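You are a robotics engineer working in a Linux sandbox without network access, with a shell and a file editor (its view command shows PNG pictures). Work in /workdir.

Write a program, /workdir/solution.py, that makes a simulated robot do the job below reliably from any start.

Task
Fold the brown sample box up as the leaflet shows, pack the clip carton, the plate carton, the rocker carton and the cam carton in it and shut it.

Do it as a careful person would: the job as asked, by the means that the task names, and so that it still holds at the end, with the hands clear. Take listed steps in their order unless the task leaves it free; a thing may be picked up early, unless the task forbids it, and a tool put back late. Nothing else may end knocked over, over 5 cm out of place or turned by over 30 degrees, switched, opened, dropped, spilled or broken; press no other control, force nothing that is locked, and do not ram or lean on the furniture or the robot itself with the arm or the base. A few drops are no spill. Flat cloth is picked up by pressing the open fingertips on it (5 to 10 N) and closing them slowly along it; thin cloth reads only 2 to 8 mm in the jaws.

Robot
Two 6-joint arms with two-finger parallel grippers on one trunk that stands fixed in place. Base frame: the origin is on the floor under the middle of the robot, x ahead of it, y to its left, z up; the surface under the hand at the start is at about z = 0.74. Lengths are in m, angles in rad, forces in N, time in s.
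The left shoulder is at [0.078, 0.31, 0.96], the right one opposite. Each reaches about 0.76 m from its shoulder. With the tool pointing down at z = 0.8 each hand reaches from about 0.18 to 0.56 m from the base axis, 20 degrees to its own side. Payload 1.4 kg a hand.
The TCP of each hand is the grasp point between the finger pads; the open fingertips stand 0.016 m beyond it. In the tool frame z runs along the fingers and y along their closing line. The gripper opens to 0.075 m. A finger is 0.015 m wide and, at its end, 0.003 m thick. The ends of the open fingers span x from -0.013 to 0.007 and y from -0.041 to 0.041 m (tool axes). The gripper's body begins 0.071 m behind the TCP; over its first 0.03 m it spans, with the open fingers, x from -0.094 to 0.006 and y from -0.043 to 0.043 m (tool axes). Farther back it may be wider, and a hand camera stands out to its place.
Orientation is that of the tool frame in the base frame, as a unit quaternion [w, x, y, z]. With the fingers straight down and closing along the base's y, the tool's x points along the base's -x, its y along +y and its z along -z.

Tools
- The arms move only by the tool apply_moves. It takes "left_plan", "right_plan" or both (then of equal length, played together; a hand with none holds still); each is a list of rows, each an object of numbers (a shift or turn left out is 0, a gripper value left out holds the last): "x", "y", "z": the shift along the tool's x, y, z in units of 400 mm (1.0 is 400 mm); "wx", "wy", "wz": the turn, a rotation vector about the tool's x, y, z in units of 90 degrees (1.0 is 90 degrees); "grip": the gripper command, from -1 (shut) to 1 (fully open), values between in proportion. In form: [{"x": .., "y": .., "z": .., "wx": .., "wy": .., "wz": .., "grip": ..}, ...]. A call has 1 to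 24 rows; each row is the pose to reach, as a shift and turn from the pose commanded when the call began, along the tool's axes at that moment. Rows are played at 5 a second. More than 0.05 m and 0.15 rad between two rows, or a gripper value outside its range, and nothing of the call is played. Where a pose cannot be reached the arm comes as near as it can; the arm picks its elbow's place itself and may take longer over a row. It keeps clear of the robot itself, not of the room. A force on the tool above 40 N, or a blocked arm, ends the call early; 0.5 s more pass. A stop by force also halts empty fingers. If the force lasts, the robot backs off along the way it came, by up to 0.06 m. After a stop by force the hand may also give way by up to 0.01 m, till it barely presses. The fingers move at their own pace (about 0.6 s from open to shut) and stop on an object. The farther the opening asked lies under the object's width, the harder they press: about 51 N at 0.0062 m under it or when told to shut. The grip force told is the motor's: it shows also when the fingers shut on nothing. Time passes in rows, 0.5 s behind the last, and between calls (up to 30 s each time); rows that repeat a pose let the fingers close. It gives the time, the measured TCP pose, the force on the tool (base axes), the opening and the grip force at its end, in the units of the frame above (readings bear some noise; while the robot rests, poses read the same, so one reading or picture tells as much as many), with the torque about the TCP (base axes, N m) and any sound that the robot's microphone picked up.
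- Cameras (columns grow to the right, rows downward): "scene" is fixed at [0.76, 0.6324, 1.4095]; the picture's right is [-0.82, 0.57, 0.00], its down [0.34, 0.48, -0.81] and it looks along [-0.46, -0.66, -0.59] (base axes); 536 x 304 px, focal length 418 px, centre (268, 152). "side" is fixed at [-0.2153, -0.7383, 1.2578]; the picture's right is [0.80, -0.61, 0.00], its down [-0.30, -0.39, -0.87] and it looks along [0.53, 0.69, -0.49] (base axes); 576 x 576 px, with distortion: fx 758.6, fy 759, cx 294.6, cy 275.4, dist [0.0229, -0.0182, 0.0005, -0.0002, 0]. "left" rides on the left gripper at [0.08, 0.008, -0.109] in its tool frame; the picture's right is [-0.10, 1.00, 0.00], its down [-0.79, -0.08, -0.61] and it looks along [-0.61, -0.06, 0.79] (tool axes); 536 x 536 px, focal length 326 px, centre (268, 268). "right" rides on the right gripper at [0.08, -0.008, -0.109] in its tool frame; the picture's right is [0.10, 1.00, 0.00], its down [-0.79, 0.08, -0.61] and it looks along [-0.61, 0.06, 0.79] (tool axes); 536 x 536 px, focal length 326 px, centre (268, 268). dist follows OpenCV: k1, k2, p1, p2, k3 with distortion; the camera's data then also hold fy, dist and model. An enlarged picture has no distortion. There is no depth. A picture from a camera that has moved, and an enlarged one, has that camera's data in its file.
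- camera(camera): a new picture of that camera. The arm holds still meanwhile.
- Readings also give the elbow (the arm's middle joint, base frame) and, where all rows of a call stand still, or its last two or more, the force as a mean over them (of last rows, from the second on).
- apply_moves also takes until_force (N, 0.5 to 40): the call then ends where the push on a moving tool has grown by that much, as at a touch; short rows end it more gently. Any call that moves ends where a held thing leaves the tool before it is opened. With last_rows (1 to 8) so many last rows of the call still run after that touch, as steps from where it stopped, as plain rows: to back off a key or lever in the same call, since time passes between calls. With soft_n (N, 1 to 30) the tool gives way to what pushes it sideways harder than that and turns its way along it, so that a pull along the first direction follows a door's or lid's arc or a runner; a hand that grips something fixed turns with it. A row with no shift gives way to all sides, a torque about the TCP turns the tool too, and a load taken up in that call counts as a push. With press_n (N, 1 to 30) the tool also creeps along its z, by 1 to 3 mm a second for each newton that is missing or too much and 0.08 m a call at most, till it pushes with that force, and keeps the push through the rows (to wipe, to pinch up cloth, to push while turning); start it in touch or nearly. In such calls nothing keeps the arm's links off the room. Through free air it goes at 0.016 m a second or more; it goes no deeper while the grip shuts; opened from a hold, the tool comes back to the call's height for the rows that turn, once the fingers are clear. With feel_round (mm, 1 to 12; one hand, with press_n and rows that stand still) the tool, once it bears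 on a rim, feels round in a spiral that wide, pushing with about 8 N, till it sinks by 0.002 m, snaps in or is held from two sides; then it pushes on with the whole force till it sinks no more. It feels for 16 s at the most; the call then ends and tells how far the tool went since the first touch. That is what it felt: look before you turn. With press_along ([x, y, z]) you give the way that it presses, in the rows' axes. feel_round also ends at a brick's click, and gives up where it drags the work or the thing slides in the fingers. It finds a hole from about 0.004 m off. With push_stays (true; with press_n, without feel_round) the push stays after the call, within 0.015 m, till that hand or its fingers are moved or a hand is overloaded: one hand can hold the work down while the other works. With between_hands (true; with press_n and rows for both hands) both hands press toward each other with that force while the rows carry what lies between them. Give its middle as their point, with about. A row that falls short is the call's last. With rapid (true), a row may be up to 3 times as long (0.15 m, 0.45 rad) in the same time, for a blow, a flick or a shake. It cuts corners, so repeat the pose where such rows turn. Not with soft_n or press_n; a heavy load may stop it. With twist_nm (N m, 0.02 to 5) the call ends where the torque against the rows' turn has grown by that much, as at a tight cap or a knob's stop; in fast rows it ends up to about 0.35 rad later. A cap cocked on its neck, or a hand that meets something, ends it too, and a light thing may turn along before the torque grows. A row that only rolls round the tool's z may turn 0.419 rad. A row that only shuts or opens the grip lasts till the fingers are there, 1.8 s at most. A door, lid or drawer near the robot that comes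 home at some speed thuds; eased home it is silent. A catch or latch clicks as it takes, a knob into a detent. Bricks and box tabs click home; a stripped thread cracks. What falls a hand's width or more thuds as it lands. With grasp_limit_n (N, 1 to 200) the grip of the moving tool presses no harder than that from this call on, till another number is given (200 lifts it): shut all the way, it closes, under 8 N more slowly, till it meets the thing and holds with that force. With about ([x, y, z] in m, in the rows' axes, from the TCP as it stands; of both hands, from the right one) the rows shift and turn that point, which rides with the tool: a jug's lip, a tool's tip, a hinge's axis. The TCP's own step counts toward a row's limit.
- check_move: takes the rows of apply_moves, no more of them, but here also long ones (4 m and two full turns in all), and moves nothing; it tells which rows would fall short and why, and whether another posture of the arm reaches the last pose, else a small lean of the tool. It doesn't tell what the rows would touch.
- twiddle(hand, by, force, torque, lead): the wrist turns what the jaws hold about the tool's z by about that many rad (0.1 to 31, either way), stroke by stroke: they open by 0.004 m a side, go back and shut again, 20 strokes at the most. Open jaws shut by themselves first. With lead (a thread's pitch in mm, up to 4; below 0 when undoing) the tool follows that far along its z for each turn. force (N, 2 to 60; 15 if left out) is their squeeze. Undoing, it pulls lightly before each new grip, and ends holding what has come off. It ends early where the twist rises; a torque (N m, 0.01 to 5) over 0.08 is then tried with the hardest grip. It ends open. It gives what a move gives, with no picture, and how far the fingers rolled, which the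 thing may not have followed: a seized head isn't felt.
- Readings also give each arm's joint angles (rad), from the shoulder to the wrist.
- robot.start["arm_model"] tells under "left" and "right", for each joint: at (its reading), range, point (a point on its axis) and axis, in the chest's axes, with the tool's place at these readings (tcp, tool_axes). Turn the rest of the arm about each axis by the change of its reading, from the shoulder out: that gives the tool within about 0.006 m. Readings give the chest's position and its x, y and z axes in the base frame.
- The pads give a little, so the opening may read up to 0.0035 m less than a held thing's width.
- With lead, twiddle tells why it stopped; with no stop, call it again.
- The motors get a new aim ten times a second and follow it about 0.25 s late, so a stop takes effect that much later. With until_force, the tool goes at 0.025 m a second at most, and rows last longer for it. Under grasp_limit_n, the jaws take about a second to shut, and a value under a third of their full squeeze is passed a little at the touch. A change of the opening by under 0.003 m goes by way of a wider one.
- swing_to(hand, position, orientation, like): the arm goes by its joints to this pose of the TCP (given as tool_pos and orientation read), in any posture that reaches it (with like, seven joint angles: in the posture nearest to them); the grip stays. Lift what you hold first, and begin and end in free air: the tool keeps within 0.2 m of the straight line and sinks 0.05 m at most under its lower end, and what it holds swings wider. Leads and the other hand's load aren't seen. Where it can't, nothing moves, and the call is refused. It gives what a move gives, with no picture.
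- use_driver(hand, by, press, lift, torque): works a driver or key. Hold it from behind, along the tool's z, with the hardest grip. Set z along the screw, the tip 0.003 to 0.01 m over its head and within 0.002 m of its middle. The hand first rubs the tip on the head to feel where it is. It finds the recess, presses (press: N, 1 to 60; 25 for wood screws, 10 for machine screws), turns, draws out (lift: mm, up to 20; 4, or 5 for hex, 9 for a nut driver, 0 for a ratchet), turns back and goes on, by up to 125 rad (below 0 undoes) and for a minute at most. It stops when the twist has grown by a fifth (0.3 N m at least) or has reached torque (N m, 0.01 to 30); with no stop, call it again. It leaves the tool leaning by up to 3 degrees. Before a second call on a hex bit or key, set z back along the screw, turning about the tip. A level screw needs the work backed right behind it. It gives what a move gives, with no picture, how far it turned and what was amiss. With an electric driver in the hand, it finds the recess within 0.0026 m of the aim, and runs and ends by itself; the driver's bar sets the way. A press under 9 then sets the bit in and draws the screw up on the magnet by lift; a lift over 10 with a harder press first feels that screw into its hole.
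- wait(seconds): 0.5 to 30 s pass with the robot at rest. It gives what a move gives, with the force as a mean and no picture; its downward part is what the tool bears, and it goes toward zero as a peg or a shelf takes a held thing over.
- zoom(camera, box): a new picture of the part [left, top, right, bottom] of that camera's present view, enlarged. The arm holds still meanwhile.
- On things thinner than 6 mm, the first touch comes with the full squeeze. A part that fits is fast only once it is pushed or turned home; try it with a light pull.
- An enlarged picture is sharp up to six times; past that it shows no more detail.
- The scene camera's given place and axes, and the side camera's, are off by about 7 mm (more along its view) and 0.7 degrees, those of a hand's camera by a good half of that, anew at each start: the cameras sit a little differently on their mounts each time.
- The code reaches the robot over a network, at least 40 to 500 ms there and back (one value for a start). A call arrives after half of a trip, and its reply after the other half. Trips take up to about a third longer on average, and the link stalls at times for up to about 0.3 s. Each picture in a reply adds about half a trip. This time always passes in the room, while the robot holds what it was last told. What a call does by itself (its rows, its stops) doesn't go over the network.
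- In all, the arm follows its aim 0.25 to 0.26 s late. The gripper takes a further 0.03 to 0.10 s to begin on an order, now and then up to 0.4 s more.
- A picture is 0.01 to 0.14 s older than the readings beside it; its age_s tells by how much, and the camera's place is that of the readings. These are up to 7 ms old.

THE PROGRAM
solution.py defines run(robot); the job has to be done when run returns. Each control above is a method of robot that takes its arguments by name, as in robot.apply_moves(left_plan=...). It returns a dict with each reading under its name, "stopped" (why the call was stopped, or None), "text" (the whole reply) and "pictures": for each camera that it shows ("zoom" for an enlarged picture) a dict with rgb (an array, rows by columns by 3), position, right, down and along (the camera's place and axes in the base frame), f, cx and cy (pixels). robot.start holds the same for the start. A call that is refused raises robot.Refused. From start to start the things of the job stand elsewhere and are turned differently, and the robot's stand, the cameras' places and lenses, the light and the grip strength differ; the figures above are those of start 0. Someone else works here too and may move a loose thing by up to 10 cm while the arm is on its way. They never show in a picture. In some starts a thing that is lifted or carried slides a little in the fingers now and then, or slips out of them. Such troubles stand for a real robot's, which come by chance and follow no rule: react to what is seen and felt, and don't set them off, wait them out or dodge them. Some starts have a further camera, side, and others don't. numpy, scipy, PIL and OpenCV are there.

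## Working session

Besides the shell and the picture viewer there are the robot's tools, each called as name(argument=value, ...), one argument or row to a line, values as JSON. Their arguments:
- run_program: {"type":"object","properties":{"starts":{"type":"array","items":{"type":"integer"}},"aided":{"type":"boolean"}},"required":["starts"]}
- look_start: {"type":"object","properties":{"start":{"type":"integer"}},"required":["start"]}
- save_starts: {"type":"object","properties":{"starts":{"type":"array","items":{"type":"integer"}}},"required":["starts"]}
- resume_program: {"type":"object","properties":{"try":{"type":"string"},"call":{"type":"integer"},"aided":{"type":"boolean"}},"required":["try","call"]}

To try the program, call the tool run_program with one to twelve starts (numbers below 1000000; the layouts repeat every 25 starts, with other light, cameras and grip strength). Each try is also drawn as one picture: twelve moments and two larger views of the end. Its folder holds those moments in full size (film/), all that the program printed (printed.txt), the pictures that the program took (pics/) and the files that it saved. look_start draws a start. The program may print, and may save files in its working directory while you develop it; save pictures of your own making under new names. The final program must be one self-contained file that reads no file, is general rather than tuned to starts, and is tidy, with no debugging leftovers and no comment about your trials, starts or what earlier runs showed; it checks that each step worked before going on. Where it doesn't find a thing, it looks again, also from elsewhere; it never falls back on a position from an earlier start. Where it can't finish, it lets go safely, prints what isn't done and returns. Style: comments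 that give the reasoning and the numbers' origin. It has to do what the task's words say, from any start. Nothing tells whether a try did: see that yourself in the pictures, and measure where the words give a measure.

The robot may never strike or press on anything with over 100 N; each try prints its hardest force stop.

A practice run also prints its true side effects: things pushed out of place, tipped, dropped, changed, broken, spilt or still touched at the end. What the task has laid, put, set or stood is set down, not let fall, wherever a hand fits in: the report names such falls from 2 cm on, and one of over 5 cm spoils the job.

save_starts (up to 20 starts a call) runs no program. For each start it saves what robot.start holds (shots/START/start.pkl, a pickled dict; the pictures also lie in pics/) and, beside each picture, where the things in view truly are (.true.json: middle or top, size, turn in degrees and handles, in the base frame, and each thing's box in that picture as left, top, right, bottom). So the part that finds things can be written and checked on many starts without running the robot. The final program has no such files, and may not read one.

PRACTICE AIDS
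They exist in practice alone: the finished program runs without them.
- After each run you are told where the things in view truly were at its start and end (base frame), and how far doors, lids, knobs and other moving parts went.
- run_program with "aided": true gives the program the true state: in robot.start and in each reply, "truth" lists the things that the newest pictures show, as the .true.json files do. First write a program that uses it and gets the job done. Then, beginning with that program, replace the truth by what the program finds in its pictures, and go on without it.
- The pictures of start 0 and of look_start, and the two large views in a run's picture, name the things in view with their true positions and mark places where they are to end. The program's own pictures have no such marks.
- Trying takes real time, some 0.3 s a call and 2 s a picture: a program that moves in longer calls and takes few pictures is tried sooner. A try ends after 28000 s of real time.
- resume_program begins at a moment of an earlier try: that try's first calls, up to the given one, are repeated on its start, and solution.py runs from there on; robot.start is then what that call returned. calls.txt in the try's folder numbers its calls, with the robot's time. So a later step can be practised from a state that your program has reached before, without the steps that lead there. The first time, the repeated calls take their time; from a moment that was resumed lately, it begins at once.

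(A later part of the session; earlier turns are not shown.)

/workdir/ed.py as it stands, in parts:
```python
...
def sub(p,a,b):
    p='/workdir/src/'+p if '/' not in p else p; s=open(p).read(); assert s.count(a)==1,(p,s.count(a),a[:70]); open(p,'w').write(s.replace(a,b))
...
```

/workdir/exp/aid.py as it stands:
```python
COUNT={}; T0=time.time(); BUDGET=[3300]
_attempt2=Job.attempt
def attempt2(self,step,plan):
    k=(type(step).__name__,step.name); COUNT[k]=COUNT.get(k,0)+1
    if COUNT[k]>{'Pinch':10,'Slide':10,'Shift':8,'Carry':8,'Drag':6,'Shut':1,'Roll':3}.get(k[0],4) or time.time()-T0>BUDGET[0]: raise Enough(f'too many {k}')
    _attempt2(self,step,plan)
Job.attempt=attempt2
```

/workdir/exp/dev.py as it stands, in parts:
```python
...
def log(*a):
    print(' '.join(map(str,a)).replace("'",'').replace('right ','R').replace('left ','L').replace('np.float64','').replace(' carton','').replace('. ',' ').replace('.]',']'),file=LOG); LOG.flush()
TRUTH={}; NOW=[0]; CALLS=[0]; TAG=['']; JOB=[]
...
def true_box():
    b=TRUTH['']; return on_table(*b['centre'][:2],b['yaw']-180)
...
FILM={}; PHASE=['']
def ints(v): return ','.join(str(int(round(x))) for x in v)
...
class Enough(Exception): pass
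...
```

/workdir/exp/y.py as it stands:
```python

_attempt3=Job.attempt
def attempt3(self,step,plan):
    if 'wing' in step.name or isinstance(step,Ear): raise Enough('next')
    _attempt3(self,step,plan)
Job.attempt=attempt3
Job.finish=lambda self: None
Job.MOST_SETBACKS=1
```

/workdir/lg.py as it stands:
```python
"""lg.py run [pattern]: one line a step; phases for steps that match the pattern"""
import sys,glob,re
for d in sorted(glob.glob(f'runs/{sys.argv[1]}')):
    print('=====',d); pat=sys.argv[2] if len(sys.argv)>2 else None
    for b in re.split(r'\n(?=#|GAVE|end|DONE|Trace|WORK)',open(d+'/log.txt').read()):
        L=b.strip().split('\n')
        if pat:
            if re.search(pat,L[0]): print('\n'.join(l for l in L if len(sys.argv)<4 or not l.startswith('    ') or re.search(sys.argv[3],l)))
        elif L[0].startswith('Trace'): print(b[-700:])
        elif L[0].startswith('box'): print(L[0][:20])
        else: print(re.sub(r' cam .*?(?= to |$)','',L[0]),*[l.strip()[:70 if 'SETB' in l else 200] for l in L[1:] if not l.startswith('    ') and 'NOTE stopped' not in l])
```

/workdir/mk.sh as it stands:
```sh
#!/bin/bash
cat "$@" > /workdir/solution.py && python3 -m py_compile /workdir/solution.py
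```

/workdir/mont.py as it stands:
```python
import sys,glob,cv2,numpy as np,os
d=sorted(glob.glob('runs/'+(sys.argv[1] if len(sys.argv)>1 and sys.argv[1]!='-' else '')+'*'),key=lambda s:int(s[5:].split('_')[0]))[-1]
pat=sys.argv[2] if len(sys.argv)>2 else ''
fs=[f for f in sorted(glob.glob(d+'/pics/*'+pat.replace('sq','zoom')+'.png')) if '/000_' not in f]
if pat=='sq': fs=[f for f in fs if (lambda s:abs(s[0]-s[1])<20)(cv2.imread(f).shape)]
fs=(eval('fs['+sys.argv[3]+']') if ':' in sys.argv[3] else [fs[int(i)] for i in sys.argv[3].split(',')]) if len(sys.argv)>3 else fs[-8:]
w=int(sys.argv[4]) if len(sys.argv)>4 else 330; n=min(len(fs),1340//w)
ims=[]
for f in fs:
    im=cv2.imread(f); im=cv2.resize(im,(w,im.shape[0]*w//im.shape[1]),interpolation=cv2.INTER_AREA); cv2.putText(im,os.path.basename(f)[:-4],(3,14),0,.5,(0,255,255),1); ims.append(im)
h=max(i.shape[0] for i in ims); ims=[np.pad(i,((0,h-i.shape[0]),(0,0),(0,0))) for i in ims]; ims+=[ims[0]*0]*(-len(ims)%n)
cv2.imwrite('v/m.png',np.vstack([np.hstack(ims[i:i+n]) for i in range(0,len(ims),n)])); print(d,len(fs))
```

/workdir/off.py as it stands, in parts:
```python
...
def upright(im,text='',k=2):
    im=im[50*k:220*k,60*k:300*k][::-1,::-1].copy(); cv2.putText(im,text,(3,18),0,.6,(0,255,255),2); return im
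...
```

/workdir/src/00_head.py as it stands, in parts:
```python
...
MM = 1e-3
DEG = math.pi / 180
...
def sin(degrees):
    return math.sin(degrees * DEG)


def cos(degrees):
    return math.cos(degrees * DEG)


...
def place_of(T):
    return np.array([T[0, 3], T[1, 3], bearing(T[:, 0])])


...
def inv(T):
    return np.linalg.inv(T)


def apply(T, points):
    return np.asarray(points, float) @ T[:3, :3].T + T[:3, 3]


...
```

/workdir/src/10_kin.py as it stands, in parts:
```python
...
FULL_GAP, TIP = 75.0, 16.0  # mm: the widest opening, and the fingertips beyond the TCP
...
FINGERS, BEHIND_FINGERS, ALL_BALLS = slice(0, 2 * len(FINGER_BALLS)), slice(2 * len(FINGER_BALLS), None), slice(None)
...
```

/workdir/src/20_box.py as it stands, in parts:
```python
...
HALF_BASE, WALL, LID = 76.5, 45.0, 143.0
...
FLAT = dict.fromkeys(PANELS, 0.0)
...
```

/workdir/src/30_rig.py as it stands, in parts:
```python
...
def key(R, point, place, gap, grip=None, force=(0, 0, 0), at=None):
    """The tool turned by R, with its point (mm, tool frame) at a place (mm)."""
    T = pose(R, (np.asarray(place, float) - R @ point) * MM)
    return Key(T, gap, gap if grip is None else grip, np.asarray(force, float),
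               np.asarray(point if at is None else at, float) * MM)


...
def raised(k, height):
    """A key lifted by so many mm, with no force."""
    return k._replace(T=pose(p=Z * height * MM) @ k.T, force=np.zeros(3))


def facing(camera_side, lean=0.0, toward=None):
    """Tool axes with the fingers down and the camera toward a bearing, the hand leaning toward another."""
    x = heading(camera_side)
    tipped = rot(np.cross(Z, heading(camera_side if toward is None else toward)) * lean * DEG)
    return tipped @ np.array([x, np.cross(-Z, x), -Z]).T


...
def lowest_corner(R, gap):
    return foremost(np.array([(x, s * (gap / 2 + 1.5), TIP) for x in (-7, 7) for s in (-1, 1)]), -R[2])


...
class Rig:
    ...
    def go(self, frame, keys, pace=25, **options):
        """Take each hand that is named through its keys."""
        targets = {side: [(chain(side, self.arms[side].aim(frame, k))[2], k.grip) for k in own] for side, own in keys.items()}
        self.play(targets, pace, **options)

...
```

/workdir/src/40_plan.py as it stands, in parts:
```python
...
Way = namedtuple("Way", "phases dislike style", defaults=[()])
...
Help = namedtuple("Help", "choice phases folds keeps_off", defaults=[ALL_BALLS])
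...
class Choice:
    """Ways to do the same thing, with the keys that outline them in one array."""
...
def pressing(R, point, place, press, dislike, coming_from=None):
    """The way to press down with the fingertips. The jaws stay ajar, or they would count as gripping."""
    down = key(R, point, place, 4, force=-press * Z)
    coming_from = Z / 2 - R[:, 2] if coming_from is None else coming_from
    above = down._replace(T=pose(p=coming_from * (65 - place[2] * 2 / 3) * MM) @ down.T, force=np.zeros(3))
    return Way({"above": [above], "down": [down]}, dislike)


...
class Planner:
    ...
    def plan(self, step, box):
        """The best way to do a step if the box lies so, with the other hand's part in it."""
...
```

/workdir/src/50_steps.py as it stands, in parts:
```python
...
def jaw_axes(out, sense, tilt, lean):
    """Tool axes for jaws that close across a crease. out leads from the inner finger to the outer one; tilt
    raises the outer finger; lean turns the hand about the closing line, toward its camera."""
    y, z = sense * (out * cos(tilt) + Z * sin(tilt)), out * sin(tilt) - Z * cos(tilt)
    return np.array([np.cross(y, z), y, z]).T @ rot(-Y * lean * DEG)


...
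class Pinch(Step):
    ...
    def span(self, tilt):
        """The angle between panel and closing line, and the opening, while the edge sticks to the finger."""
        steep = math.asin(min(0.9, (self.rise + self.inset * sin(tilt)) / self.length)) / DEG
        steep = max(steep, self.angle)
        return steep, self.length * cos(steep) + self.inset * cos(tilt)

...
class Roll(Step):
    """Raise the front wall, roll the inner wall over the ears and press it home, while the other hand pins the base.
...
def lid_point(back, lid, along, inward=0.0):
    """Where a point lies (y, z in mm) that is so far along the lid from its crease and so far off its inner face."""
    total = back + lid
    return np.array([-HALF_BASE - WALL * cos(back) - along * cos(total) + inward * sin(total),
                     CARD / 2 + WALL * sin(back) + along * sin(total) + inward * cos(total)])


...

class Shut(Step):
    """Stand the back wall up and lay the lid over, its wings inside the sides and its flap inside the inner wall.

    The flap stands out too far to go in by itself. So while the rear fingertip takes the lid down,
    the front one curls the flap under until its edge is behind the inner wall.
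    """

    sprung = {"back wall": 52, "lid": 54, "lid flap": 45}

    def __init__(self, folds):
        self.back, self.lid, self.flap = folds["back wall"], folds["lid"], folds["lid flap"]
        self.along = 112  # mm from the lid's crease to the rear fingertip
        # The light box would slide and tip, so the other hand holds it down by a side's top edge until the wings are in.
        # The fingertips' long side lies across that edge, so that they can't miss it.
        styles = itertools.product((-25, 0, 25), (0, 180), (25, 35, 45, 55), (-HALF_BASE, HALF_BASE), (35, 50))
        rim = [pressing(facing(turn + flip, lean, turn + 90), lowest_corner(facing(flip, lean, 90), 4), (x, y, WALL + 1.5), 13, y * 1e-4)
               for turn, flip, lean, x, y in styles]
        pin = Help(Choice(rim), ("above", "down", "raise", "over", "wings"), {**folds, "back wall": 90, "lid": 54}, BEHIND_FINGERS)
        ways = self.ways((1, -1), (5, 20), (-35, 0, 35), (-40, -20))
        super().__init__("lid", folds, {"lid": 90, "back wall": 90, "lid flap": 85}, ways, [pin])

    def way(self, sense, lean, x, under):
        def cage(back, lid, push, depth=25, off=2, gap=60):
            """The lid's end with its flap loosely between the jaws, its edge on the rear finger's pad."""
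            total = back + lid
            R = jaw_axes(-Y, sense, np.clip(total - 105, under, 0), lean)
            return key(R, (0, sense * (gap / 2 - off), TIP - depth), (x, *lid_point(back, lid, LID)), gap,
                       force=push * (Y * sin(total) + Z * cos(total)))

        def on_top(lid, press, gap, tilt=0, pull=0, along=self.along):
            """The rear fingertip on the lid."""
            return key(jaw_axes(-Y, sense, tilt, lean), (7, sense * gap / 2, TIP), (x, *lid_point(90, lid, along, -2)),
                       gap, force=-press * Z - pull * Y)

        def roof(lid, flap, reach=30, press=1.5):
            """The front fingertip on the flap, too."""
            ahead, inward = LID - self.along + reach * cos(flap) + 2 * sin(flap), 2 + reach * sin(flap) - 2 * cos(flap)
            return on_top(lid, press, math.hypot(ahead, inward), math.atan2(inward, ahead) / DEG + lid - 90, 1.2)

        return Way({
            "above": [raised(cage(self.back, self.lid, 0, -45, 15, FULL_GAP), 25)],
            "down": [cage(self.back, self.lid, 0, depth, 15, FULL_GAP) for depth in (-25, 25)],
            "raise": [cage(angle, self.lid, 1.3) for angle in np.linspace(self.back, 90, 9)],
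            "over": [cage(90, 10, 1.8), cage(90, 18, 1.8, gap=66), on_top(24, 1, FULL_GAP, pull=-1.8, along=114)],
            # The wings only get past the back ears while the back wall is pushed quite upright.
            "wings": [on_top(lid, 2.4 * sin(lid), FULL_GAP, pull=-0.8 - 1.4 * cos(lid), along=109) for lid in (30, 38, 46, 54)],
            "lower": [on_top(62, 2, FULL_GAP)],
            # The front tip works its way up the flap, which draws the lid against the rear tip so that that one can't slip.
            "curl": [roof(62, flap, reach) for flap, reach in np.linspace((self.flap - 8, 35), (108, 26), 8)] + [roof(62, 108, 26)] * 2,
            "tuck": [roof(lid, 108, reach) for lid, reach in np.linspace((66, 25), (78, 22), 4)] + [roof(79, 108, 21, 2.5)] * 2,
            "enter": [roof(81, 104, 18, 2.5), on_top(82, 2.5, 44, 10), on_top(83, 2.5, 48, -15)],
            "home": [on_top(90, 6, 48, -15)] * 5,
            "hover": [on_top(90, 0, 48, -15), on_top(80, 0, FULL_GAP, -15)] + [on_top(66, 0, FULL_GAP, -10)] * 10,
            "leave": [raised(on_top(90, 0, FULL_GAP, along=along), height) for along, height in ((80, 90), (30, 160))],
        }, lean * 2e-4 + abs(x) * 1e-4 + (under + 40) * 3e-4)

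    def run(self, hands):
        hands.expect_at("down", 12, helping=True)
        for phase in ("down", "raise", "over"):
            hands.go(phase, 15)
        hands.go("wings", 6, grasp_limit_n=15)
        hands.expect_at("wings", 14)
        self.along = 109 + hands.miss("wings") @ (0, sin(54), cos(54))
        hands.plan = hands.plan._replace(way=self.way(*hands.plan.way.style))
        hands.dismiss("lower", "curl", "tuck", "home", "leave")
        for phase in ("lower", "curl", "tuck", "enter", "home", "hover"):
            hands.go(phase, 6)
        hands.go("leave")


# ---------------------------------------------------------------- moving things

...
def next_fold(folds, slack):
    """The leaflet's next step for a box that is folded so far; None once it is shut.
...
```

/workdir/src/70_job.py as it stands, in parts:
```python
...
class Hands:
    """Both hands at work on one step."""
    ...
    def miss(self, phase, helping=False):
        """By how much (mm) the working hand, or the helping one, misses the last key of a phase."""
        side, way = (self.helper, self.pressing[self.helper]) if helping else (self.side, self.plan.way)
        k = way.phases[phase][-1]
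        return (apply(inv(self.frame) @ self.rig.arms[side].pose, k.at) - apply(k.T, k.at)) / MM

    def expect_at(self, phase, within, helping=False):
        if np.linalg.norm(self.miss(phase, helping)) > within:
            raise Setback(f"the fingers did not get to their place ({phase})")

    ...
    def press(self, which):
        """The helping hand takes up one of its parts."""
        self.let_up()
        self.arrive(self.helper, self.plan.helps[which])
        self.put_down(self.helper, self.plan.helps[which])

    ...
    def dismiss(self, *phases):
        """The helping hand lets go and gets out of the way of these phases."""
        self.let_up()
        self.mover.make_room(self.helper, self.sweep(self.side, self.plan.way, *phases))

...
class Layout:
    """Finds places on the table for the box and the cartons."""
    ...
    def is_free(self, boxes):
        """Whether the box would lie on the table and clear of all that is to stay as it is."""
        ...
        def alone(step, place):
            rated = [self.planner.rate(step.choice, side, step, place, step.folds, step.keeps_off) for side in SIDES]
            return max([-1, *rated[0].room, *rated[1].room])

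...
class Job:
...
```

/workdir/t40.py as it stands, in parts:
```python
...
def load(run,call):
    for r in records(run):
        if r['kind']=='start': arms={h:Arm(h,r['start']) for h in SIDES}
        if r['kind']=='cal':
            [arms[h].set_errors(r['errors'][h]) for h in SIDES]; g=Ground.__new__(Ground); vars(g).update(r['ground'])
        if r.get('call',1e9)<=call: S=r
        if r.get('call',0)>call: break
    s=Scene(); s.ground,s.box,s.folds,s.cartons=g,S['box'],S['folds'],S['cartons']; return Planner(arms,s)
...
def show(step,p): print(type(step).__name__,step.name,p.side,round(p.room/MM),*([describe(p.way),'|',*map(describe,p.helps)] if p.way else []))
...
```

```bash
cd /workdir && cp -r src old/src_v5 && cat > /tmp/e.py <<'EOF'
from ed import *
f='src/50_steps.py'
span(f,'class Shut(Step):','# ---------------------------------------------------------------- moving things','''class Shut(Step):
    """Stand the back wall up and lay the lid over, its wings inside the sides and its flap inside the inner wall.

    The flap stands out too far to go in by itself. So the front finger pushes it back until it lies flat
    on that finger's pad, where no push can bend it any farther, and takes it down behind the inner wall.
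    """

    sprung = {"back wall": 52, "lid": 54, "lid flap": 45}
    HALF_SHUT = {"back wall": 90, "lid": 54}
    REACH = 24  # mm from the flap's crease to the front fingertip; the rest of the flap goes in ahead of it

    def __init__(self, folds):
        self.back, self.lid, self.flap = folds["back wall"], folds["lid"], folds["lid flap"]
        self.along = 109  # mm from the lid's crease to the rear fingertip
        # The light box would slide and tip, so the other hand holds it down, first by a side's top edge and then by
        # an end of the front wall. The fingertips' long side lies across the edge, so that they can't miss it.
        styles = itertools.product((-25, 0, 25), (0, 180), (25, 35, 45, 55), (-HALF_BASE, HALF_BASE), (35, 50))
        rim = [pressing(facing(turn + flip, lean, turn + 90), lowest_corner(facing(flip, lean, 90), 4), (x, y, WALL + 1.5), 13, y * 1e-4)
               for turn, flip, lean, x, y in styles]
        styles = itertools.product((1, -1), (-20, 0, 20, 40), (90, -90), (25, 35, 45, 55))
        ends = [pressing(facing(90 - s * (90 - turn) + flip, lean, 90 - s * (90 - turn)), lowest_corner(facing(flip, lean, 0), 4),
                         (s * 68, HALF_BASE - 3, WALL + 3), 24, abs(turn) * 1e-4) for s, turn, flip, lean in styles]
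        helps = [Help(Choice(rim), ("above", "down", "raise", "over", "wings"), {**folds, **self.HALF_SHUT}, BEHIND_FINGERS),
                 Help(Choice(ends), ("lower", "catch", "curl", "tuck"), {**folds, **self.HALF_SHUT}, BEHIND_FINGERS)]
        ways = self.ways((1, -1), (5, 20), (-35, 0, 35), (-40, -20))
        super().__init__("lid", folds, {"lid": 90, "back wall": 90, "lid flap": 85}, ways, helps)

    def way(self, sense, lean, x, under):
        def cage(back, lid, push, depth=25, off=2, gap=60):
            """The lid's end with its flap loosely between the jaws, its edge on the rear finger's pad."""
            total = back + lid
            R = jaw_axes(-Y, sense, np.clip(total - 105, under, 0), lean)
            return key(R, (0, sense * (gap / 2 - off), TIP - depth), (x, *lid_point(back, lid, LID)), gap,
                       force=push * (Y * sin(total) + Z * cos(total)))

        def on_top(lid, press, pull=0, tilt=0, gap=FULL_GAP, along=self.along):
            """The rear fingertip on the lid."""
            return key(jaw_axes(-Y, sense, tilt, lean), (7, sense * gap / 2, TIP), (x, *lid_point(90, lid, along, -2)),
                       gap, force=-press * Z - pull * Y)

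        def on_flap(flap, reach=self.REACH):
            return LID + reach * cos(flap) + 2 * sin(flap), reach * sin(flap) - 2 * cos(flap)

        def roof(flap):
            """The front fingertip on the flap, too."""
            ahead, inward = np.subtract(on_flap(flap), (self.along, -2))
            return on_top(66, 1.8, 0, math.atan2(inward, ahead) / DEG - 24, math.hypot(ahead, inward))

        def pushing(lid, flap, tilt, push, press, reach=self.REACH):
            """The front finger alone. Under its push the back wall leans until the wings meet the ears."""
            return key(jaw_axes(-Y, sense, tilt, lean), (7, -sense * FULL_GAP / 2, TIP),
                       (x, *lid_point(85, lid + 5, *on_flap(flap, reach))), FULL_GAP, force=-press * Z - push * Y)

        return Way({
            "above": [raised(cage(self.back, self.lid, 0, -45, 15, FULL_GAP), 25)],
            "down": [cage(self.back, self.lid, 0, depth, 15, FULL_GAP) for depth in (-25, 25)],
            "raise": [cage(angle, self.lid, 1.3) for angle in np.linspace(self.back, 90, 9)],
            "over": [cage(90, 10, 1.8), cage(90, 18, 1.8, gap=66), on_top(24, 1, -1.8, along=114)],
            # The wings only get past the back ears while the back wall is pushed quite upright.
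            "wings": [on_top(lid, 2.4 * sin(lid), -0.8 - 1.4 * cos(lid)) for lid in (30, 38, 46, 54)],
            "lower": [on_top(66, 2, -0.5, -15)],
            "catch": [roof(flap) for flap in np.linspace(self.flap - 15, 72, 4)],
            "curl": [pushing(66, 80, -3, 3.5, 2.5), pushing(66, 98, -4, 7, 3.7)],
            "tuck": [pushing(70, 106, -3, 9, 4), pushing(74, 106, 0, 11, 4, 21)] + [pushing(80, 102, 2, 11, 5, 16)] * 3,
            "enter": [on_top(82, 5, 4, along=70), on_top(84, 6, 0, -4, along=70)],
            "home": [on_top(90, 10, -1, -10, along=70)] * 5,
            "leave": [on_top(90, 0, 0, -10, along=70), raised(on_top(90, 0, along=70), 90), raised(on_top(90, 0, along=30), 160)],
        }, lean * 2e-4 + abs(x) * 1e-4 + (under + 40) * 3e-4)

    def run(self, hands):
        hands.expect_at("down", 12, helping=True)
        for phase in ("down", "raise", "over"):
            hands.go(phase, 15)
        hands.go("wings", 6, grasp_limit_n=15)
        hands.expect_at("wings", 14)
        self.along += hands.miss("wings") @ (0, sin(54), cos(54))
        hands.plan = hands.plan._replace(way=self.way(*hands.plan.way.style))
        hands.go("lower", 6)
        hands.mover.scene.folds.update(self.HALF_SHUT)
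        hands.press(1)
        hands.expect_at("down", 12, helping=True)
        for phase in ("catch", "curl", "tuck", "enter"):
            hands.go(phase, 6)
        hands.dismiss("home", "leave")
        hands.go("home", 6)
        hands.go("leave")


''')
EOF
python3 /tmp/e.py 2>&1 || (cp /tmp/e.py e_tmp.py && python3 e_tmp.py); cat t40.py; cat ed.py
```

```text
"""t40.py run call: plan the next fold from the state at that call"""
from off import *
import time
def load(run,call):
    for r in records(run):
        if r['kind']=='start': arms={h:Arm(h,r['start']) for h in SIDES}
        if r['kind']=='cal':
            [arms[h].set_errors(r['errors'][h]) for h in SIDES]; g=Ground.__new__(Ground); vars(g).update(r['ground'])
        if r.get('call',1e9)<=call: S=r
        if r.get('call',0)>call: break
    s=Scene(); s.ground,s.box,s.folds,s.cartons=g,S['box'],S['folds'],S['cartons']; return Planner(arms,s)
def describe(w):
    R=list(w.phases.values())[1][0].T; return f'cam {bearing(R[:,0]):.0f} lean {math.acos(-R[2,2]*.99999)/DEG:.0f}>{bearing(-R[:,2]):.0f} x{R[0,3]/MM:.0f} y{R[1,3]/MM:.0f}'
def show(step,p): print(type(step).__name__,step.name,p.side,round(p.room/MM),*([describe(p.way),'|',*map(describe,p.helps)] if p.way else []))
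if __name__=='__main__':
  for a in sys.argv[1:]:
    run,call=a.split(':'); P=load(run,int(call)); step=next_fold(P.scene.folds,dict.fromkeys(FLAT,3)); t=time.time(); p=P.plan(step,P.scene.box); show(step,p)
    for side,w in [(p.side,p.way)]+[(OTHER[p.side],h) for h in p.helps] if p.way else []:
        print('   ',max((round(np.linalg.norm((chain(side,P.arms[side].aim(P.scene.box,k))[2]-P.scene.box@k.T)[:3,3])/MM),round(np.linalg.norm(k.force)),ph) for ph,k in outline_of(w)),end='')
    print()
"""small edit helpers"""
def sub(p,a,b):
    p='/workdir/src/'+p if '/' not in p else p; s=open(p).read(); assert s.count(a)==1,(p,s.count(a),a[:70]); open(p,'w').write(s.replace(a,b))
def span(p,a,z,b):
    """replace from a up to (not including) z; z=None: to the end"""
    p='/workdir/src/'+p if '/' not in p else p; s=open(p).read(); assert s.count(a)==1,(p,s.count(a),a[:70]); i=s.index(a); j=len(s) if z is None else s.index(z,i+1); open(p,'w').write(s[:i]+b+s[j:])
```

```bash
cd /workdir && grep -c HALF_SHUT src/50_steps.py; head -20 off.py | cut -c1-160; ./mk.sh src/*.py; time python3 t40.py 059_start107:747 059_start113:762
```

```text
4
"""offline harness: rebuild views of a run"""
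import os
os.environ['OMP_NUM_THREADS']='1'; os.environ['OPENBLAS_NUM_THREADS']='1'
import sys,glob,pickle,time
for f in sorted(glob.glob('/workdir/src/*.py')): exec(compile(open(f).read(),f,'exec'))
np.set_printoptions(precision=3,suppress=True,linewidth=200)
def load(run):
    d=sorted(glob.glob(f'/workdir/runs/{run}*'))[-1]; D=pickle.load(open(d+'/shots.pkl','rb'))
    class R: start=D['start']
    job=Job(R); job.arms=job.mover.arms; views=[]
    for s in D['shots']:
        if s['cam'] not in SIDES or s['zoom']: continue
        for h,a in job.arms.items(): a.reading,a.gap=s['read'][h]; a.q=joints_for(h,a.reading)
        v=View(job.arms[s['cam']],job.arms[OTHER[s['cam']]],s['pic']); v.rgb=s['pic']['rgb']; v.truth=s['truth']; v.t=s['t']; v.shot=s; views.append(v)
    return job,views,D
def draw(v,solids,pts=None,text=''):
    im=(v.rgb[...,::-1]*(0.5+0.5*v.free[...,None])).astype(np.uint8)[:400].copy()
    for c in solids: cv2.polylines(im,[(v.pixels(c[len(c)//2:])*16).astype(np.int32)],True,(0,255,255),1,cv2.LINE_AA,4)
    if pts is not None:
        for p in pts: cv2.circle(im,tuple(p.round().astype(int).tolist()),1,(0,0,255),-1)
Shut lid right 6 cam 177 lean 40>-98 x-4 y-264 | cam 180 lean 55>90 x76 y61 cam 110 lean 55>-160 x-78 y70
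    (83, 12, 'tuck')    (77, 13, 'down')    (104, 24, 'down')
Shut lid None -1000

real	0m1.504s
user	0m0.996s
sys	0m0.294s
```

```bash
cd /workdir && cat > exp/x.py <<'EOF'

for p in 'Roll.raise Roll.over Roll.tuck Roll.shut Shut.wings Shut.lower Shut.catch Shut.curl Shut.tuck Shut.enter Shut.home Shut.leave'.split(): FILM[p]=('scene',(0,0,40),0.3)
EOF
cat > t42.py <<'EOF'
"""places where Shut can be planned"""
from t40 import *
run,call=sys.argv[1].split(':'); P=load(run,int(call)); step=next_fold(P.scene.folds,dict.fromkeys(FLAT,3)); L=Layout(P)
print('here',place_of(P.scene.box).round(2))
places=L.BOX_PLACES[L.is_free(L.BOX_PLACES)]; H=step.helps; out=[]
for B in places[::3]:
    r=[]
    for hs in ([],H[:1],H):
        step.helps=hs; p=P.plan(step,B); r.append(round(p.room/MM))
        if p.room<0: break
    if r[0]>6: out.append((place_of(B).round(2),r+[-1]*(3-len(r)),p))
print(len(places[::3]),[sum(o[1][i]>t for o in out) for t in (6,12) for i in range(3)])
for o in sorted(out,key=lambda o:-o[1][2])[:8]: print(o[0],o[1],end=' '); show(step,o[2])
EOF
./mk.sh src/*.py exp/dev.py exp/aid.py exp/state.py exp/x.py exp/y.py; time python3 t42.py 059_start113:762
```

```text
here [ 0.42 -0.06 -4.51]
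256 [139, 89, 19, 123, 59, 9]
[ 0.38 -0.   30.  ] [38, 34, 34] Shut lid right 34 cam 167 lean 44>-120 x-14 y-261 | cam 155 lean 45>65 x80 y43 cam 130 lean 45>40 x75 y79
[ 0.44  0.03 30.  ] [32, 32, 32] Shut lid right 32 cam 173 lean 28>-137 x-49 y-245 | cam 155 lean 45>65 x80 y43 cam 130 lean 35>40 x73 y78
[ 0.4   0.03 30.  ] [26, 26, 26] Shut lid right 26 cam 167 lean 44>-120 x-14 y-261 | cam 155 lean 45>65 x80 y43 cam 130 lean 55>40 x77 y81
[ 0.38  0.03 20.  ] [25, 25, 25] Shut lid right 25 cam 167 lean 44>-120 x-49 y-261 | cam 155 lean 45>65 x80 y43 cam 130 lean 35>40 x73 y78
[ 0.38 -0.18 30.  ] [32, 23, 23] Shut lid right 23 cam 173 lean 28>-137 x-49 y-245 | cam 155 lean 35>65 x79 y56 cam 130 lean 35>40 x73 y78
[ 0.4  -0.15 30.  ] [32, 26, 22] Shut lid right 22 cam 173 lean 28>-137 x-14 y-245 | cam 155 lean 35>65 x79 y56 cam 130 lean 45>40 x75 y79
[ 0.4  -0.06 20.  ] [35, 33, 15] Shut lid right 15 cam 167 lean 44>-120 x-49 y-261 | cam 155 lean 45>65 x80 y43 cam 130 lean 25>40 x71 y76
[  0.42  -0.12 -10.  ] [24, 21, 15] Shut lid right 15 cam 177 lean 40>-98 x31 y-262 | cam -155 lean 45>115 x-80 y58 cam 110 lean 45>-160 x-76 y70
real	0m11.078s
user	0m10.816s
sys	0m0.232s
```

resume_program(
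  try="059_start107",
  call=747,
  aided=true,
)

```text
start 107: the program ran to its end; ended at 1415 s after 84 calls; force stops 0; side effects: none; picture: runs/064_start107/film.png
truly, at the start (base frame, m): brown sample box middle [0.391, -0.185, 0.741], turned 169.0 degrees; clip carton middle [0.47, 0.06, 0.75], turned 67.0 degrees; brown sample box inside top [0.39, -0.187, 0.743], turned 169.0 degrees; plate carton middle [0.387, 0.057, 0.75], turned 42.0 degrees; rocker carton middle [0.602, 0.137, 0.75], turned -176.0 degrees; cam carton middle [0.457, 0.147, 0.75], turned -68.0 degrees; brown sample box right side middle [0.294, -0.166, 0.741], turned to -0.0 degrees (shut 90.0, open 0.0); brown sample box right front ear middle [0.314, -0.066, 0.741], turned to -0.0 degrees (shut 90.0, open 0.0); module grid middle [0.37, 0.58, 0.744], turned -89.0 degrees; cap nut middle [0.365, 0.41, 0.748], turned -90.0 degrees; brown sample box front wall middle [0.41, -0.088, 0.741], turned to -0.0 degrees (shut 90.0, open 0.0); brown sample box wall top middle [0.415, -0.063, 0.741], turned to 0.0 degrees (shut 90.0, open 0.0); lamp lens middle [0.43, 0.41, 0.746], turned -90.0 degrees; brown sample box inner wall middle [0.42, -0.038, 0.741], turned to 0.0 degrees (shut 90.0, open 0.0); back box middle [0.485, 0.58, 0.774], turned -90.0 degrees; brown sample box right back ear middle [0.274, -0.263, 0.741], turned to 0.0 degrees (shut 90.0, open 0.0)
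truly, at the end (base frame, m): brown sample box middle [0.378, -0.088, 0.741], turned -160.0 degrees; clip carton middle [0.338, -0.079, 0.753], turned -160.0 degrees; brown sample box inside top [0.378, -0.09, 0.743], turned -160.0 degrees; plate carton middle [0.397, -0.057, 0.753], turned 19.0 degrees; rocker carton middle [0.418, -0.108, 0.753], turned -161.0 degrees; cam carton middle [0.359, -0.13, 0.753], turned 19.0 degrees; brown sample box lid flap middle [0.407, -0.166, 0.924], turned to 70.1 degrees (shut 90.0, open 0.0); brown sample box wall top middle [0.353, -0.019, 0.787], turned to 78.0 degrees (shut 90.0, open 0.0); brown sample box right lid wing middle [0.34, -0.194, 0.85], turned to 89.7 degrees (shut 90.0, open 0.0); brown sample box lid middle [0.413, -0.185, 0.848], turned to 42.2 degrees (shut 90.0, open 0.0); brown sample box front wall middle [0.351, -0.016, 0.764], turned to 89.5 degrees (shut 90.0, open 0.0); brown sample box inner wall middle [0.354, -0.023, 0.766], turned to 100.9 degrees (shut 90.0, open 0.0); brown sample box right front ear middle [0.307, -0.036, 0.765], turned to 89.6 degrees (shut 90.0, open 0.0); brown sample box left lid wing middle [0.475, -0.144, 0.85], turned to 91.2 degrees (shut 90.0, open 0.0); brown sample box left front ear middle [0.397, -0.003, 0.763], turned to 89.6 degrees (shut 90.0, open 0.0); brown sample box right side middle [0.305, -0.115, 0.764], turned to 88.6 degrees (shut 90.0, open 0.0)
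truly, parts that move: brown sample box right side turns from 90 (shut) to 0 (open) degrees: -0 at the start, -0 to 88.6 on the way, 88.6 at the end; brown sample box right front ear turns from 90 (shut) to 0 (open) degrees: -0 at the start, -0 to 90.8 on the way, 89.6 at the end; brown sample box front wall turns from 90 (shut) to 0 (open) degrees: -0 at the start, -0 to 90.6 on the way, 89.5 at the end; brown sample box wall top turns from 90 (shut) to 0 (open) degrees: 0 at the start, 0 to 78 on the way, 78 at the end; brown sample box inner wall turns from 90 (shut) to 0 (open) degrees: 0 at the start, 0 to 101.1 on the way, 100.9 at the end; brown sample box right back ear turns from 90 (shut) to 0 (open) degrees: 0 at the start, 0 to 90.4 on the way, 89.3 at the end; brown sample box left back ear turns from 90 (shut) to 0 (open) degrees: 92.7 at the start, 89.4 to 92.7 on the way, 89.4 at the end; brown sample box left side turns from 90 (shut) to 0 (open) degrees: 88.7 at the start, 88.7 to 91.7 on the way, 91.7 at the end
Setback at the box: the box has been moved
```

```bash
cd /workdir && cut -c1-200 runs/064_start107/log.txt | grep -v look; python3 mont.py 064_start107 zoom -8: 400
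```

```text
box 413,-74,-5 {clip: 382,-50,-5, plate: 443,-53,172, rocker: 444,-106,-7, cam: 378,-97,-8}
#750 Shift box r42 cam -90 lean 1>-180 x76 | to 380,-90,20
    down: err 1,1,5 gap 32/32 sq 0 F -5,-3,0 
    grip: err -1,-1,0 gap 2/3 sq 23 F 0,1,0 
    leave: err -3,-1,-5 gap 33/32 sq 0 F 0,0,0 
  => 382,-91,19 {Rback ear: 92} 
#763 Shut lid r6 cam 167 lean 44>-120 x-49 | cam 155 lean 45>65 x80 cam 130 lean 25>40 x71 
    down: err 1,-2,3 gap 75/75 sq 0 F 1,0,1 
    raise: err 0,1,0 gap 60/60 sq 0 F 1,0,0 
    over: err 1,4,1 gap 75/75 sq 0 F -4,-2,0 
    wings: err 0,5,0 gap 75/75 sq 0 F 2,0,3 {lid: 52, wall top: 78, inner wall: 101, front wall: 90} box 0,3,0
    lower: err 0,0,-2 gap 75/75 sq 0 F 2,1,0 {lid: 65} box 0,3,0
    catch: err -2,2,-3 gap 48/46 sq 0 F -4,-2,1 {lid: 69, lid flap: 66} box 0,3,0
    curl: err -2,-16,-6 gap 75/75 sq 2 F 2,4,2 {lid flap: 115} box 4,-1,3
    tuck: err -3,-20,2 gap 75/75 sq 2 F -1,7,8 {lid: 75, lid flap: 118} box 6,-3,4
    enter: err -1,-22,11 gap 75/75 sq 3 F 0,1,14 {} box 6,-3,4
    home: err -1,-26,22 gap 75/75 sq 3 F -2,1,26 {Rback ear: 89, lid: 72} box 7,-4,4
    leave: err -2,0,-5 gap 75/75 sq 0 F -3,1,-2 {Lback ear: 89, lid: 42, lid flap: 70} box 7,1,1
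  => 393,-97,19 {front wall: 84, back wall: 60, lid: 33, lid flap: 62, Rlid wing: 93} OFF 5,-10,-1 TRUE {lid: 42, front wall: 90, lid flap: 70}
#799 Shift box r32 cam 89 lean 15>100 x75 | to 380,-90,20
  SETBACK approach the box has been moved
  => 388,-92,19 {front wall: 88, back wall: 54, lid: 39, lid flap: 67, Rside: 92, Rlid wing: 97} TRUE {Rlid wing: 90}
#812 Shift box r37 cam 89 lean 15>99 x75 | to 380,-90,20
    down: err 2,2,3 gap 33/32 sq 0 F -1,1,1 
    grip: err 1,2,1 gap 2/3 sq 26 F 0,0,-1 
    leave: err -2,-1,-5 gap 32/32 sq 0 F -1,0,-1 
  => 379,-92,20 {} TRUE {Rlid wing: 90}
GAVE UP too many (Shut, lid)
end 1415s real 96s calls 831
runs/064_start107 8
```

View /workdir/v/m.png

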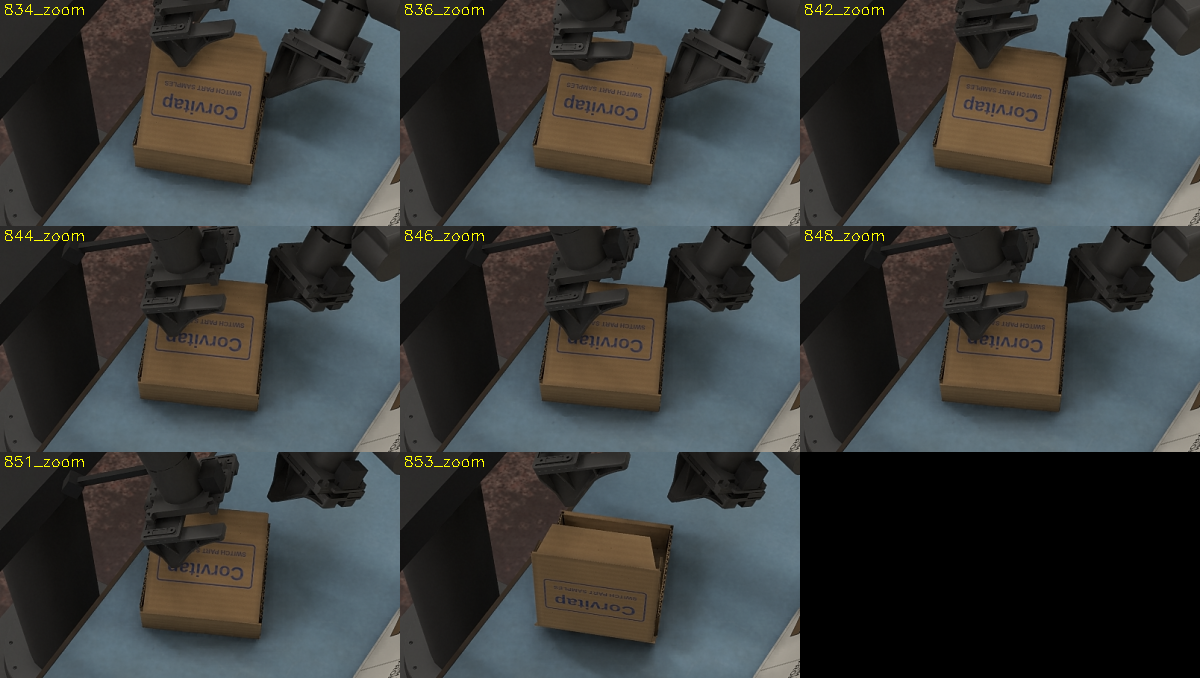

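```bash
cd /workdir && ls runs/064_start107/film runs/064_start107/pics | head -60 | tr '\n' ' '; python3 - <<'EOF'
import cv2,numpy as np
a=[cv2.imread(f'/workdir/runs/064_start107/pics/{n}_zoom.png') for n in (844,851)]
print(a[0].shape)
a=[cv2.resize(np.uint8(np.clip(i[60:280,150:400]*1.7,0,255)),None,fx=2.2,fy=2.2,interpolation=cv2.INTER_CUBIC) for i in a]
cv2.imwrite('/workdir/v/m.png',np.hstack(a))
EOF
```

```text
runs/064_start107/film: 00_1286s.png 01_1286s.png 02_1337s.png 03_1337s.png 04_1337s.png 05_1337s.png 06_1408s.png 07_1408s.png 08_1408s.png 09_1408s.png 10_1415s.png 11_1415s.png  runs/064_start107/pics: 805_left.json 805_left.png 806_right.json 806_right.png 807_left.json 807_left.png 811_right.json 811_right.png 818_right.json 818_right.png 821_left.json 821_left.png 824_left.json 824_left.png 833_scene.json 833_scene.png 834_zoom.json 834_zoom.png 836_zoom.json 836_zoom.png 842_zoom.json 842_zoom.png 844_zoom.json 844_zoom.png 846_zoom.json 846_zoom.png 848_zoom.json 848_zoom.png 851_zoom.json 851_zoom.png 853_zoom.json 853_zoom.png 855_right.json 855_right.png 857_left.json 857_left.png 863_right.json 863_right.png 868_left.json 868_left.png 870_right.json 870_right.png 875_right.json 875_right.png 887_left.json (304, 536, 3)
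```

View /workdir/v/m.png

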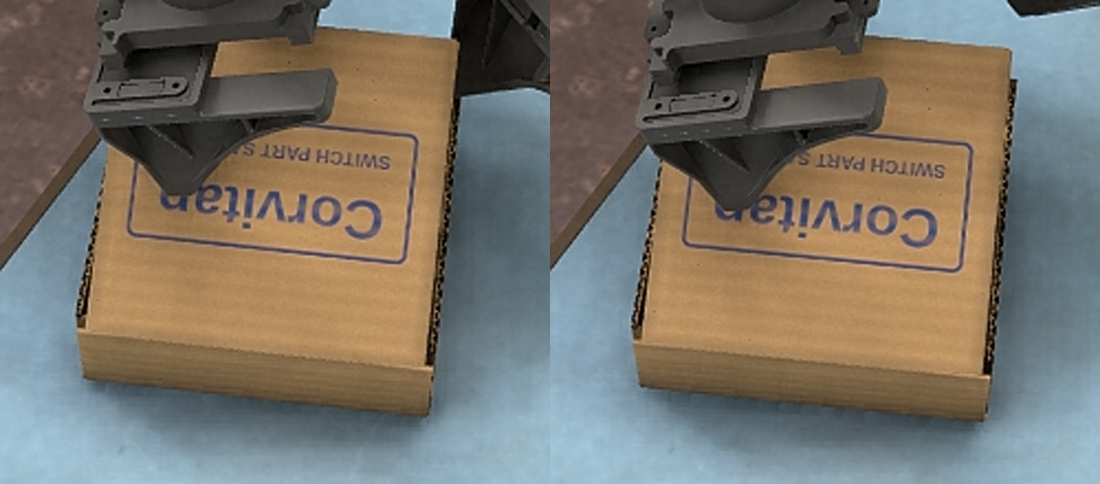

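```bash
cd /workdir && cat >> exp/x.py <<'EOF'
_go2=Hands.go
def go2(self,phase,*a,**k):
    _go2(self,phase,*a,**k)
    if isinstance(self.step,Shut) and 'Shut.'+phase in FILM and '' in TRUTH:
        Bi=inv(true_box()); c=apply(Bi,TRUTH['lid']['centre'])/MM; l=TRUTH['lid']['now']; f=TRUTH['lid flap']['now']
        b=min(np.arange(30,100,.5),key=lambda b:np.linalg.norm(lid_point(b,l,71.5)-c[1:]))
        a=self.rig.arms[self.side]; T=inv(GAUGE[0]@true_box())@a.pose; tips=sorted(apply(T,np.array([(7,s*a.gap/2,TIP) for s in(1,-1)])*MM)/MM,key=lambda p:p[1])
        log(f'        b {b:.0f} T {b+l:.0f} f {f:.0f} edge',ints(lid_point(b,l,LID+36.5*cos(f),36.5*sin(f))),'end',ints(lid_point(b,l,LID)),'tips',*[ints(t[1:]) for t in tips],f'tilt {math.atan2(-T[1,2],-T[2,2])/DEG:.0f}')
Hands.go=go2
EOF
cat > exp/y.py <<'EOF'

_attempt3=Job.attempt
def attempt3(self,step,plan):
    if 'wing' in step.name or isinstance(step,Ear) or COUNT.get(('Shut','lid'),0)>=1: raise Enough('next')
    _attempt3(self,step,plan)
Job.attempt=attempt3
Job.finish=lambda self: None
Job.MOST_SETBACKS=1
EOF
./mk.sh src/*.py exp/dev.py exp/aid.py exp/state.py exp/x.py exp/y.py
```

```text
(no output)
```

resume_program(
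  try="059_start107",
  call=747,
  aided=true,
)

```text
start 107: the program ran to its end; ended at 1391 s after 65 calls; force stops 0; side effects: none; picture: runs/065_start107/film.png
truly, at the start (base frame, m): brown sample box middle [0.391, -0.185, 0.741], turned 169.0 degrees; clip carton middle [0.47, 0.06, 0.75], turned 67.0 degrees; brown sample box inside top [0.39, -0.187, 0.743], turned 169.0 degrees; plate carton middle [0.387, 0.057, 0.75], turned 42.0 degrees; rocker carton middle [0.602, 0.137, 0.75], turned -176.0 degrees; cam carton middle [0.457, 0.147, 0.75], turned -68.0 degrees; brown sample box right side middle [0.294, -0.166, 0.741], turned to -0.0 degrees (shut 90.0, open 0.0); brown sample box right front ear middle [0.314, -0.066, 0.741], turned to -0.0 degrees (shut 90.0, open 0.0); module grid middle [0.37, 0.58, 0.744], turned -89.0 degrees; cap nut middle [0.365, 0.41, 0.748], turned -90.0 degrees; brown sample box front wall middle [0.41, -0.088, 0.741], turned to -0.0 degrees (shut 90.0, open 0.0); brown sample box wall top middle [0.415, -0.063, 0.741], turned to 0.0 degrees (shut 90.0, open 0.0); lamp lens middle [0.43, 0.41, 0.746], turned -90.0 degrees; brown sample box inner wall middle [0.42, -0.038, 0.741], turned to 0.0 degrees (shut 90.0, open 0.0); back box middle [0.485, 0.58, 0.774], turned -90.0 degrees; brown sample box right back ear middle [0.274, -0.263, 0.741], turned to 0.0 degrees (shut 90.0, open 0.0)
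truly, at the end (base frame, m): brown sample box middle [0.379, -0.078, 0.741], turned -163.0 degrees; clip carton middle [0.34, -0.066, 0.753], turned -163.0 degrees; brown sample box inside top [0.38, -0.08, 0.743], turned -163.0 degrees; plate carton middle [0.4, -0.048, 0.753], turned 16.0 degrees; rocker carton middle [0.418, -0.1, 0.753], turned -164.0 degrees; cam carton middle [0.357, -0.118, 0.753], turned 16.0 degrees; brown sample box lid flap middle [0.405, -0.161, 0.924], turned to 72.7 degrees (shut 90.0, open 0.0); brown sample box right lid wing middle [0.336, -0.183, 0.85], turned to 89.0 degrees (shut 90.0, open 0.0); brown sample box lid middle [0.41, -0.178, 0.848], turned to 40.9 degrees (shut 90.0, open 0.0); brown sample box left lid wing middle [0.473, -0.141, 0.85], turned to 91.6 degrees (shut 90.0, open 0.0); brown sample box wall top middle [0.358, -0.008, 0.787], turned to 77.8 degrees (shut 90.0, open 0.0); brown sample box inner wall middle [0.359, -0.011, 0.766], turned to 101.0 degrees (shut 90.0, open 0.0); brown sample box front wall middle [0.357, -0.005, 0.764], turned to 89.5 degrees (shut 90.0, open 0.0); brown sample box left front ear middle [0.404, 0.006, 0.764], turned to 89.6 degrees (shut 90.0, open 0.0); brown sample box right side middle [0.306, -0.1, 0.764], turned to 89.9 degrees (shut 90.0, open 0.0); brown sample box left side middle [0.452, -0.056, 0.764], turned to 90.5 degrees (shut 90.0, open 0.0)
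truly, parts that move: brown sample box right side turns from 90 (shut) to 0 (open) degrees: -0 at the start, -0 to 90 on the way, 89.9 at the end; brown sample box right front ear turns from 90 (shut) to 0 (open) degrees: -0 at the start, -0 to 89.6 on the way, 89.6 at the end; brown sample box front wall turns from 90 (shut) to 0 (open) degrees: -0 at the start, -0 to 90.5 on the way, 89.5 at the end; brown sample box wall top turns from 90 (shut) to 0 (open) degrees: 0 at the start, 0 to 77.8 on the way, 77.8 at the end; brown sample box inner wall turns from 90 (shut) to 0 (open) degrees: 0 at the start, 0 to 101.1 on the way, 101 at the end; brown sample box right back ear turns from 90 (shut) to 0 (open) degrees: 0 at the start, 0 to 91 on the way, 89.1 at the end; brown sample box left back ear turns from 90 (shut) to 0 (open) degrees: 92.7 at the start, 89.3 to 92.7 on the way, 89.3 at the end; brown sample box left side turns from 90 (shut) to 0 (open) degrees: 88.7 at the start, 88.7 to 90.6 on the way, 90.5 at the end
```

```bash
cd /workdir && python3 lg.py '065*' Shut | cut -c1-150 | grep -v look
```

```text
===== runs/065_start107
#776 Shut lid r8 cam 167 lean 44>-120 x-49 | cam 155 lean 45>65 x80 cam 130 lean 25>40 x71 
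    down: err -1,-2,3 gap 75/75 sq 0 F 0,-1,0 
    raise: err 0,1,0 gap 60/60 sq 0 F 1,0,0 
    over: err 1,2,1 gap 75/75 sq 0 F 0,-2,2 
    wings: err 0,5,1 gap 75/75 sq 0 F 1,-1,2 {lid: 52, wall top: 78, inner wall: 101, front wall: 90} 
        b 90 T 143 f 56 edge 73,121 end 38,133 tips 15,114 90,115 tilt -1
    lower: err 0,-1,-2 gap 75/75 sq 0 F -2,0,2 {lid: 64} 
        b 90 T 155 f 56 edge 85,88 end 53,107 tips 25,93 98,112 tilt -14
    catch: err -1,2,-2 gap 48/45 sq 1 F 0,0,0 {Rback ear: 91, lid: 68, lid flap: 66} 
        b 88 T 156 f 66 edge 80,79 end 53,104 tips 25,93 73,86 tilt 7
    curl: err -2,-13,-6 gap 75/75 sq 0 F 0,7,3 {lid flap: 116} 
        b 84 T 153 f 116 edge 46,75 end 46,111 tips -29,75 46,76 tilt 1
    tuck: err -3,-22,3 gap 75/75 sq 0 F -2,7,7 {lid: 73, lid flap: 123} box 3,-1,2
        b 84 T 157 f 123 edge 44,66 end 50,102 tips -32,68 42,58 tilt 8
    enter: err -1,-24,13 gap 75/75 sq 0 F -2,-1,13 {lid: 71} 
        b 84 T 155 f 122 edge 43,71 end 48,108 tips -28,69 47,64 tilt 4
    home: err -1,-27,23 gap 75/75 sq 1 F -2,1,26 {Rback ear: 89, lid: 69} box 4,-2,2
        b 82 T 151 f 122 edge 41,79 end 43,115 tips -30,71 45,71 tilt 0
    leave: err -1,0,-3 gap 75/75 sq 0 F -3,0,-4 {Lback ear: 89, lid: 41, lid flap: 73} box 2,11,-2
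        b 50 T 91 f 73 edge -68,189 end -103,179 tips -59,206 17,206 tilt -0
  => 384,-86,16 {front wall: 83, back wall: 57, lid: 34, lid flap: 70} OFF 4,-8,-1 TRUE {lid: 41, front wall: 90}
```

```bash
cd /workdir && cat > e_tmp.py <<'EOF'
from ed import *
f='src/50_steps.py'
sub(f,'REACH = 24  #','REACH = 22  #')
span(f,'        def on_flap(flap, reach=self.REACH):','        return Way({\n            "above": [raised(cage','''        def roof(lid, flap, along, press=1.8, pull=0):
            """The front fingertip on the flap, too."""
            ahead = LID - along + self.REACH * cos(flap) + 2 * sin(flap)
            inward = 2 + self.REACH * sin(flap) - 2 * cos(flap)
            return on_top(lid, press, pull, math.atan2(inward, ahead) / DEG + lid - 90, math.hypot(ahead, inward), along)

''')
span(f,'            "catch": [roof(flap)','        }, lean * 2e-4 + abs(x) * 1e-4 + (under + 40)','''            "catch": [roof(66, flap, self.along) for flap in np.linspace(self.flap - 15, 72, 4)],
            "push": [roof(66, 82, self.along - 4, 3, 5.5)] * 3,
            "curl": [roof(66, flap, along, 3, 6.5) for flap, along in np.linspace((83, self.along - 7), (92, 74), 10)],
            "tuck": [roof(lid, 102, 70, 4, 9) for lid in (68, 72, 76, 80, 81, 81, 81)],
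            # Pressed now, the lid would only wedge between the fingers; so they first slide forward, off the flap.
            "enter": [on_top(81, 3, 0, 8, along=72), on_top(82, 2.5, -3, along=82), on_top(83, 2.5, -2.5, -12, along=98)],
            "home": [on_top(90, 9, -1, -12, along=98)] * 5,
            "leave": [on_top(90, 0, 0, -12, along=98), raised(on_top(90, 0, along=70), 90), raised(on_top(90, 0, along=30), 160)],
''')
sub(f,'''        for phase in ("catch", "curl", "tuck", "enter"):''','''        for phase in ("catch", "push", "curl", "tuck", "enter"):''')
EOF
python3 e_tmp.py; sed -i 's/Shut.wings Shut.lower Shut.catch/Shut.catch Shut.push/' exp/x.py; ./mk.sh src/*.py exp/dev.py exp/aid.py exp/state.py exp/x.py exp/y.py
```

```text
(no output)
```

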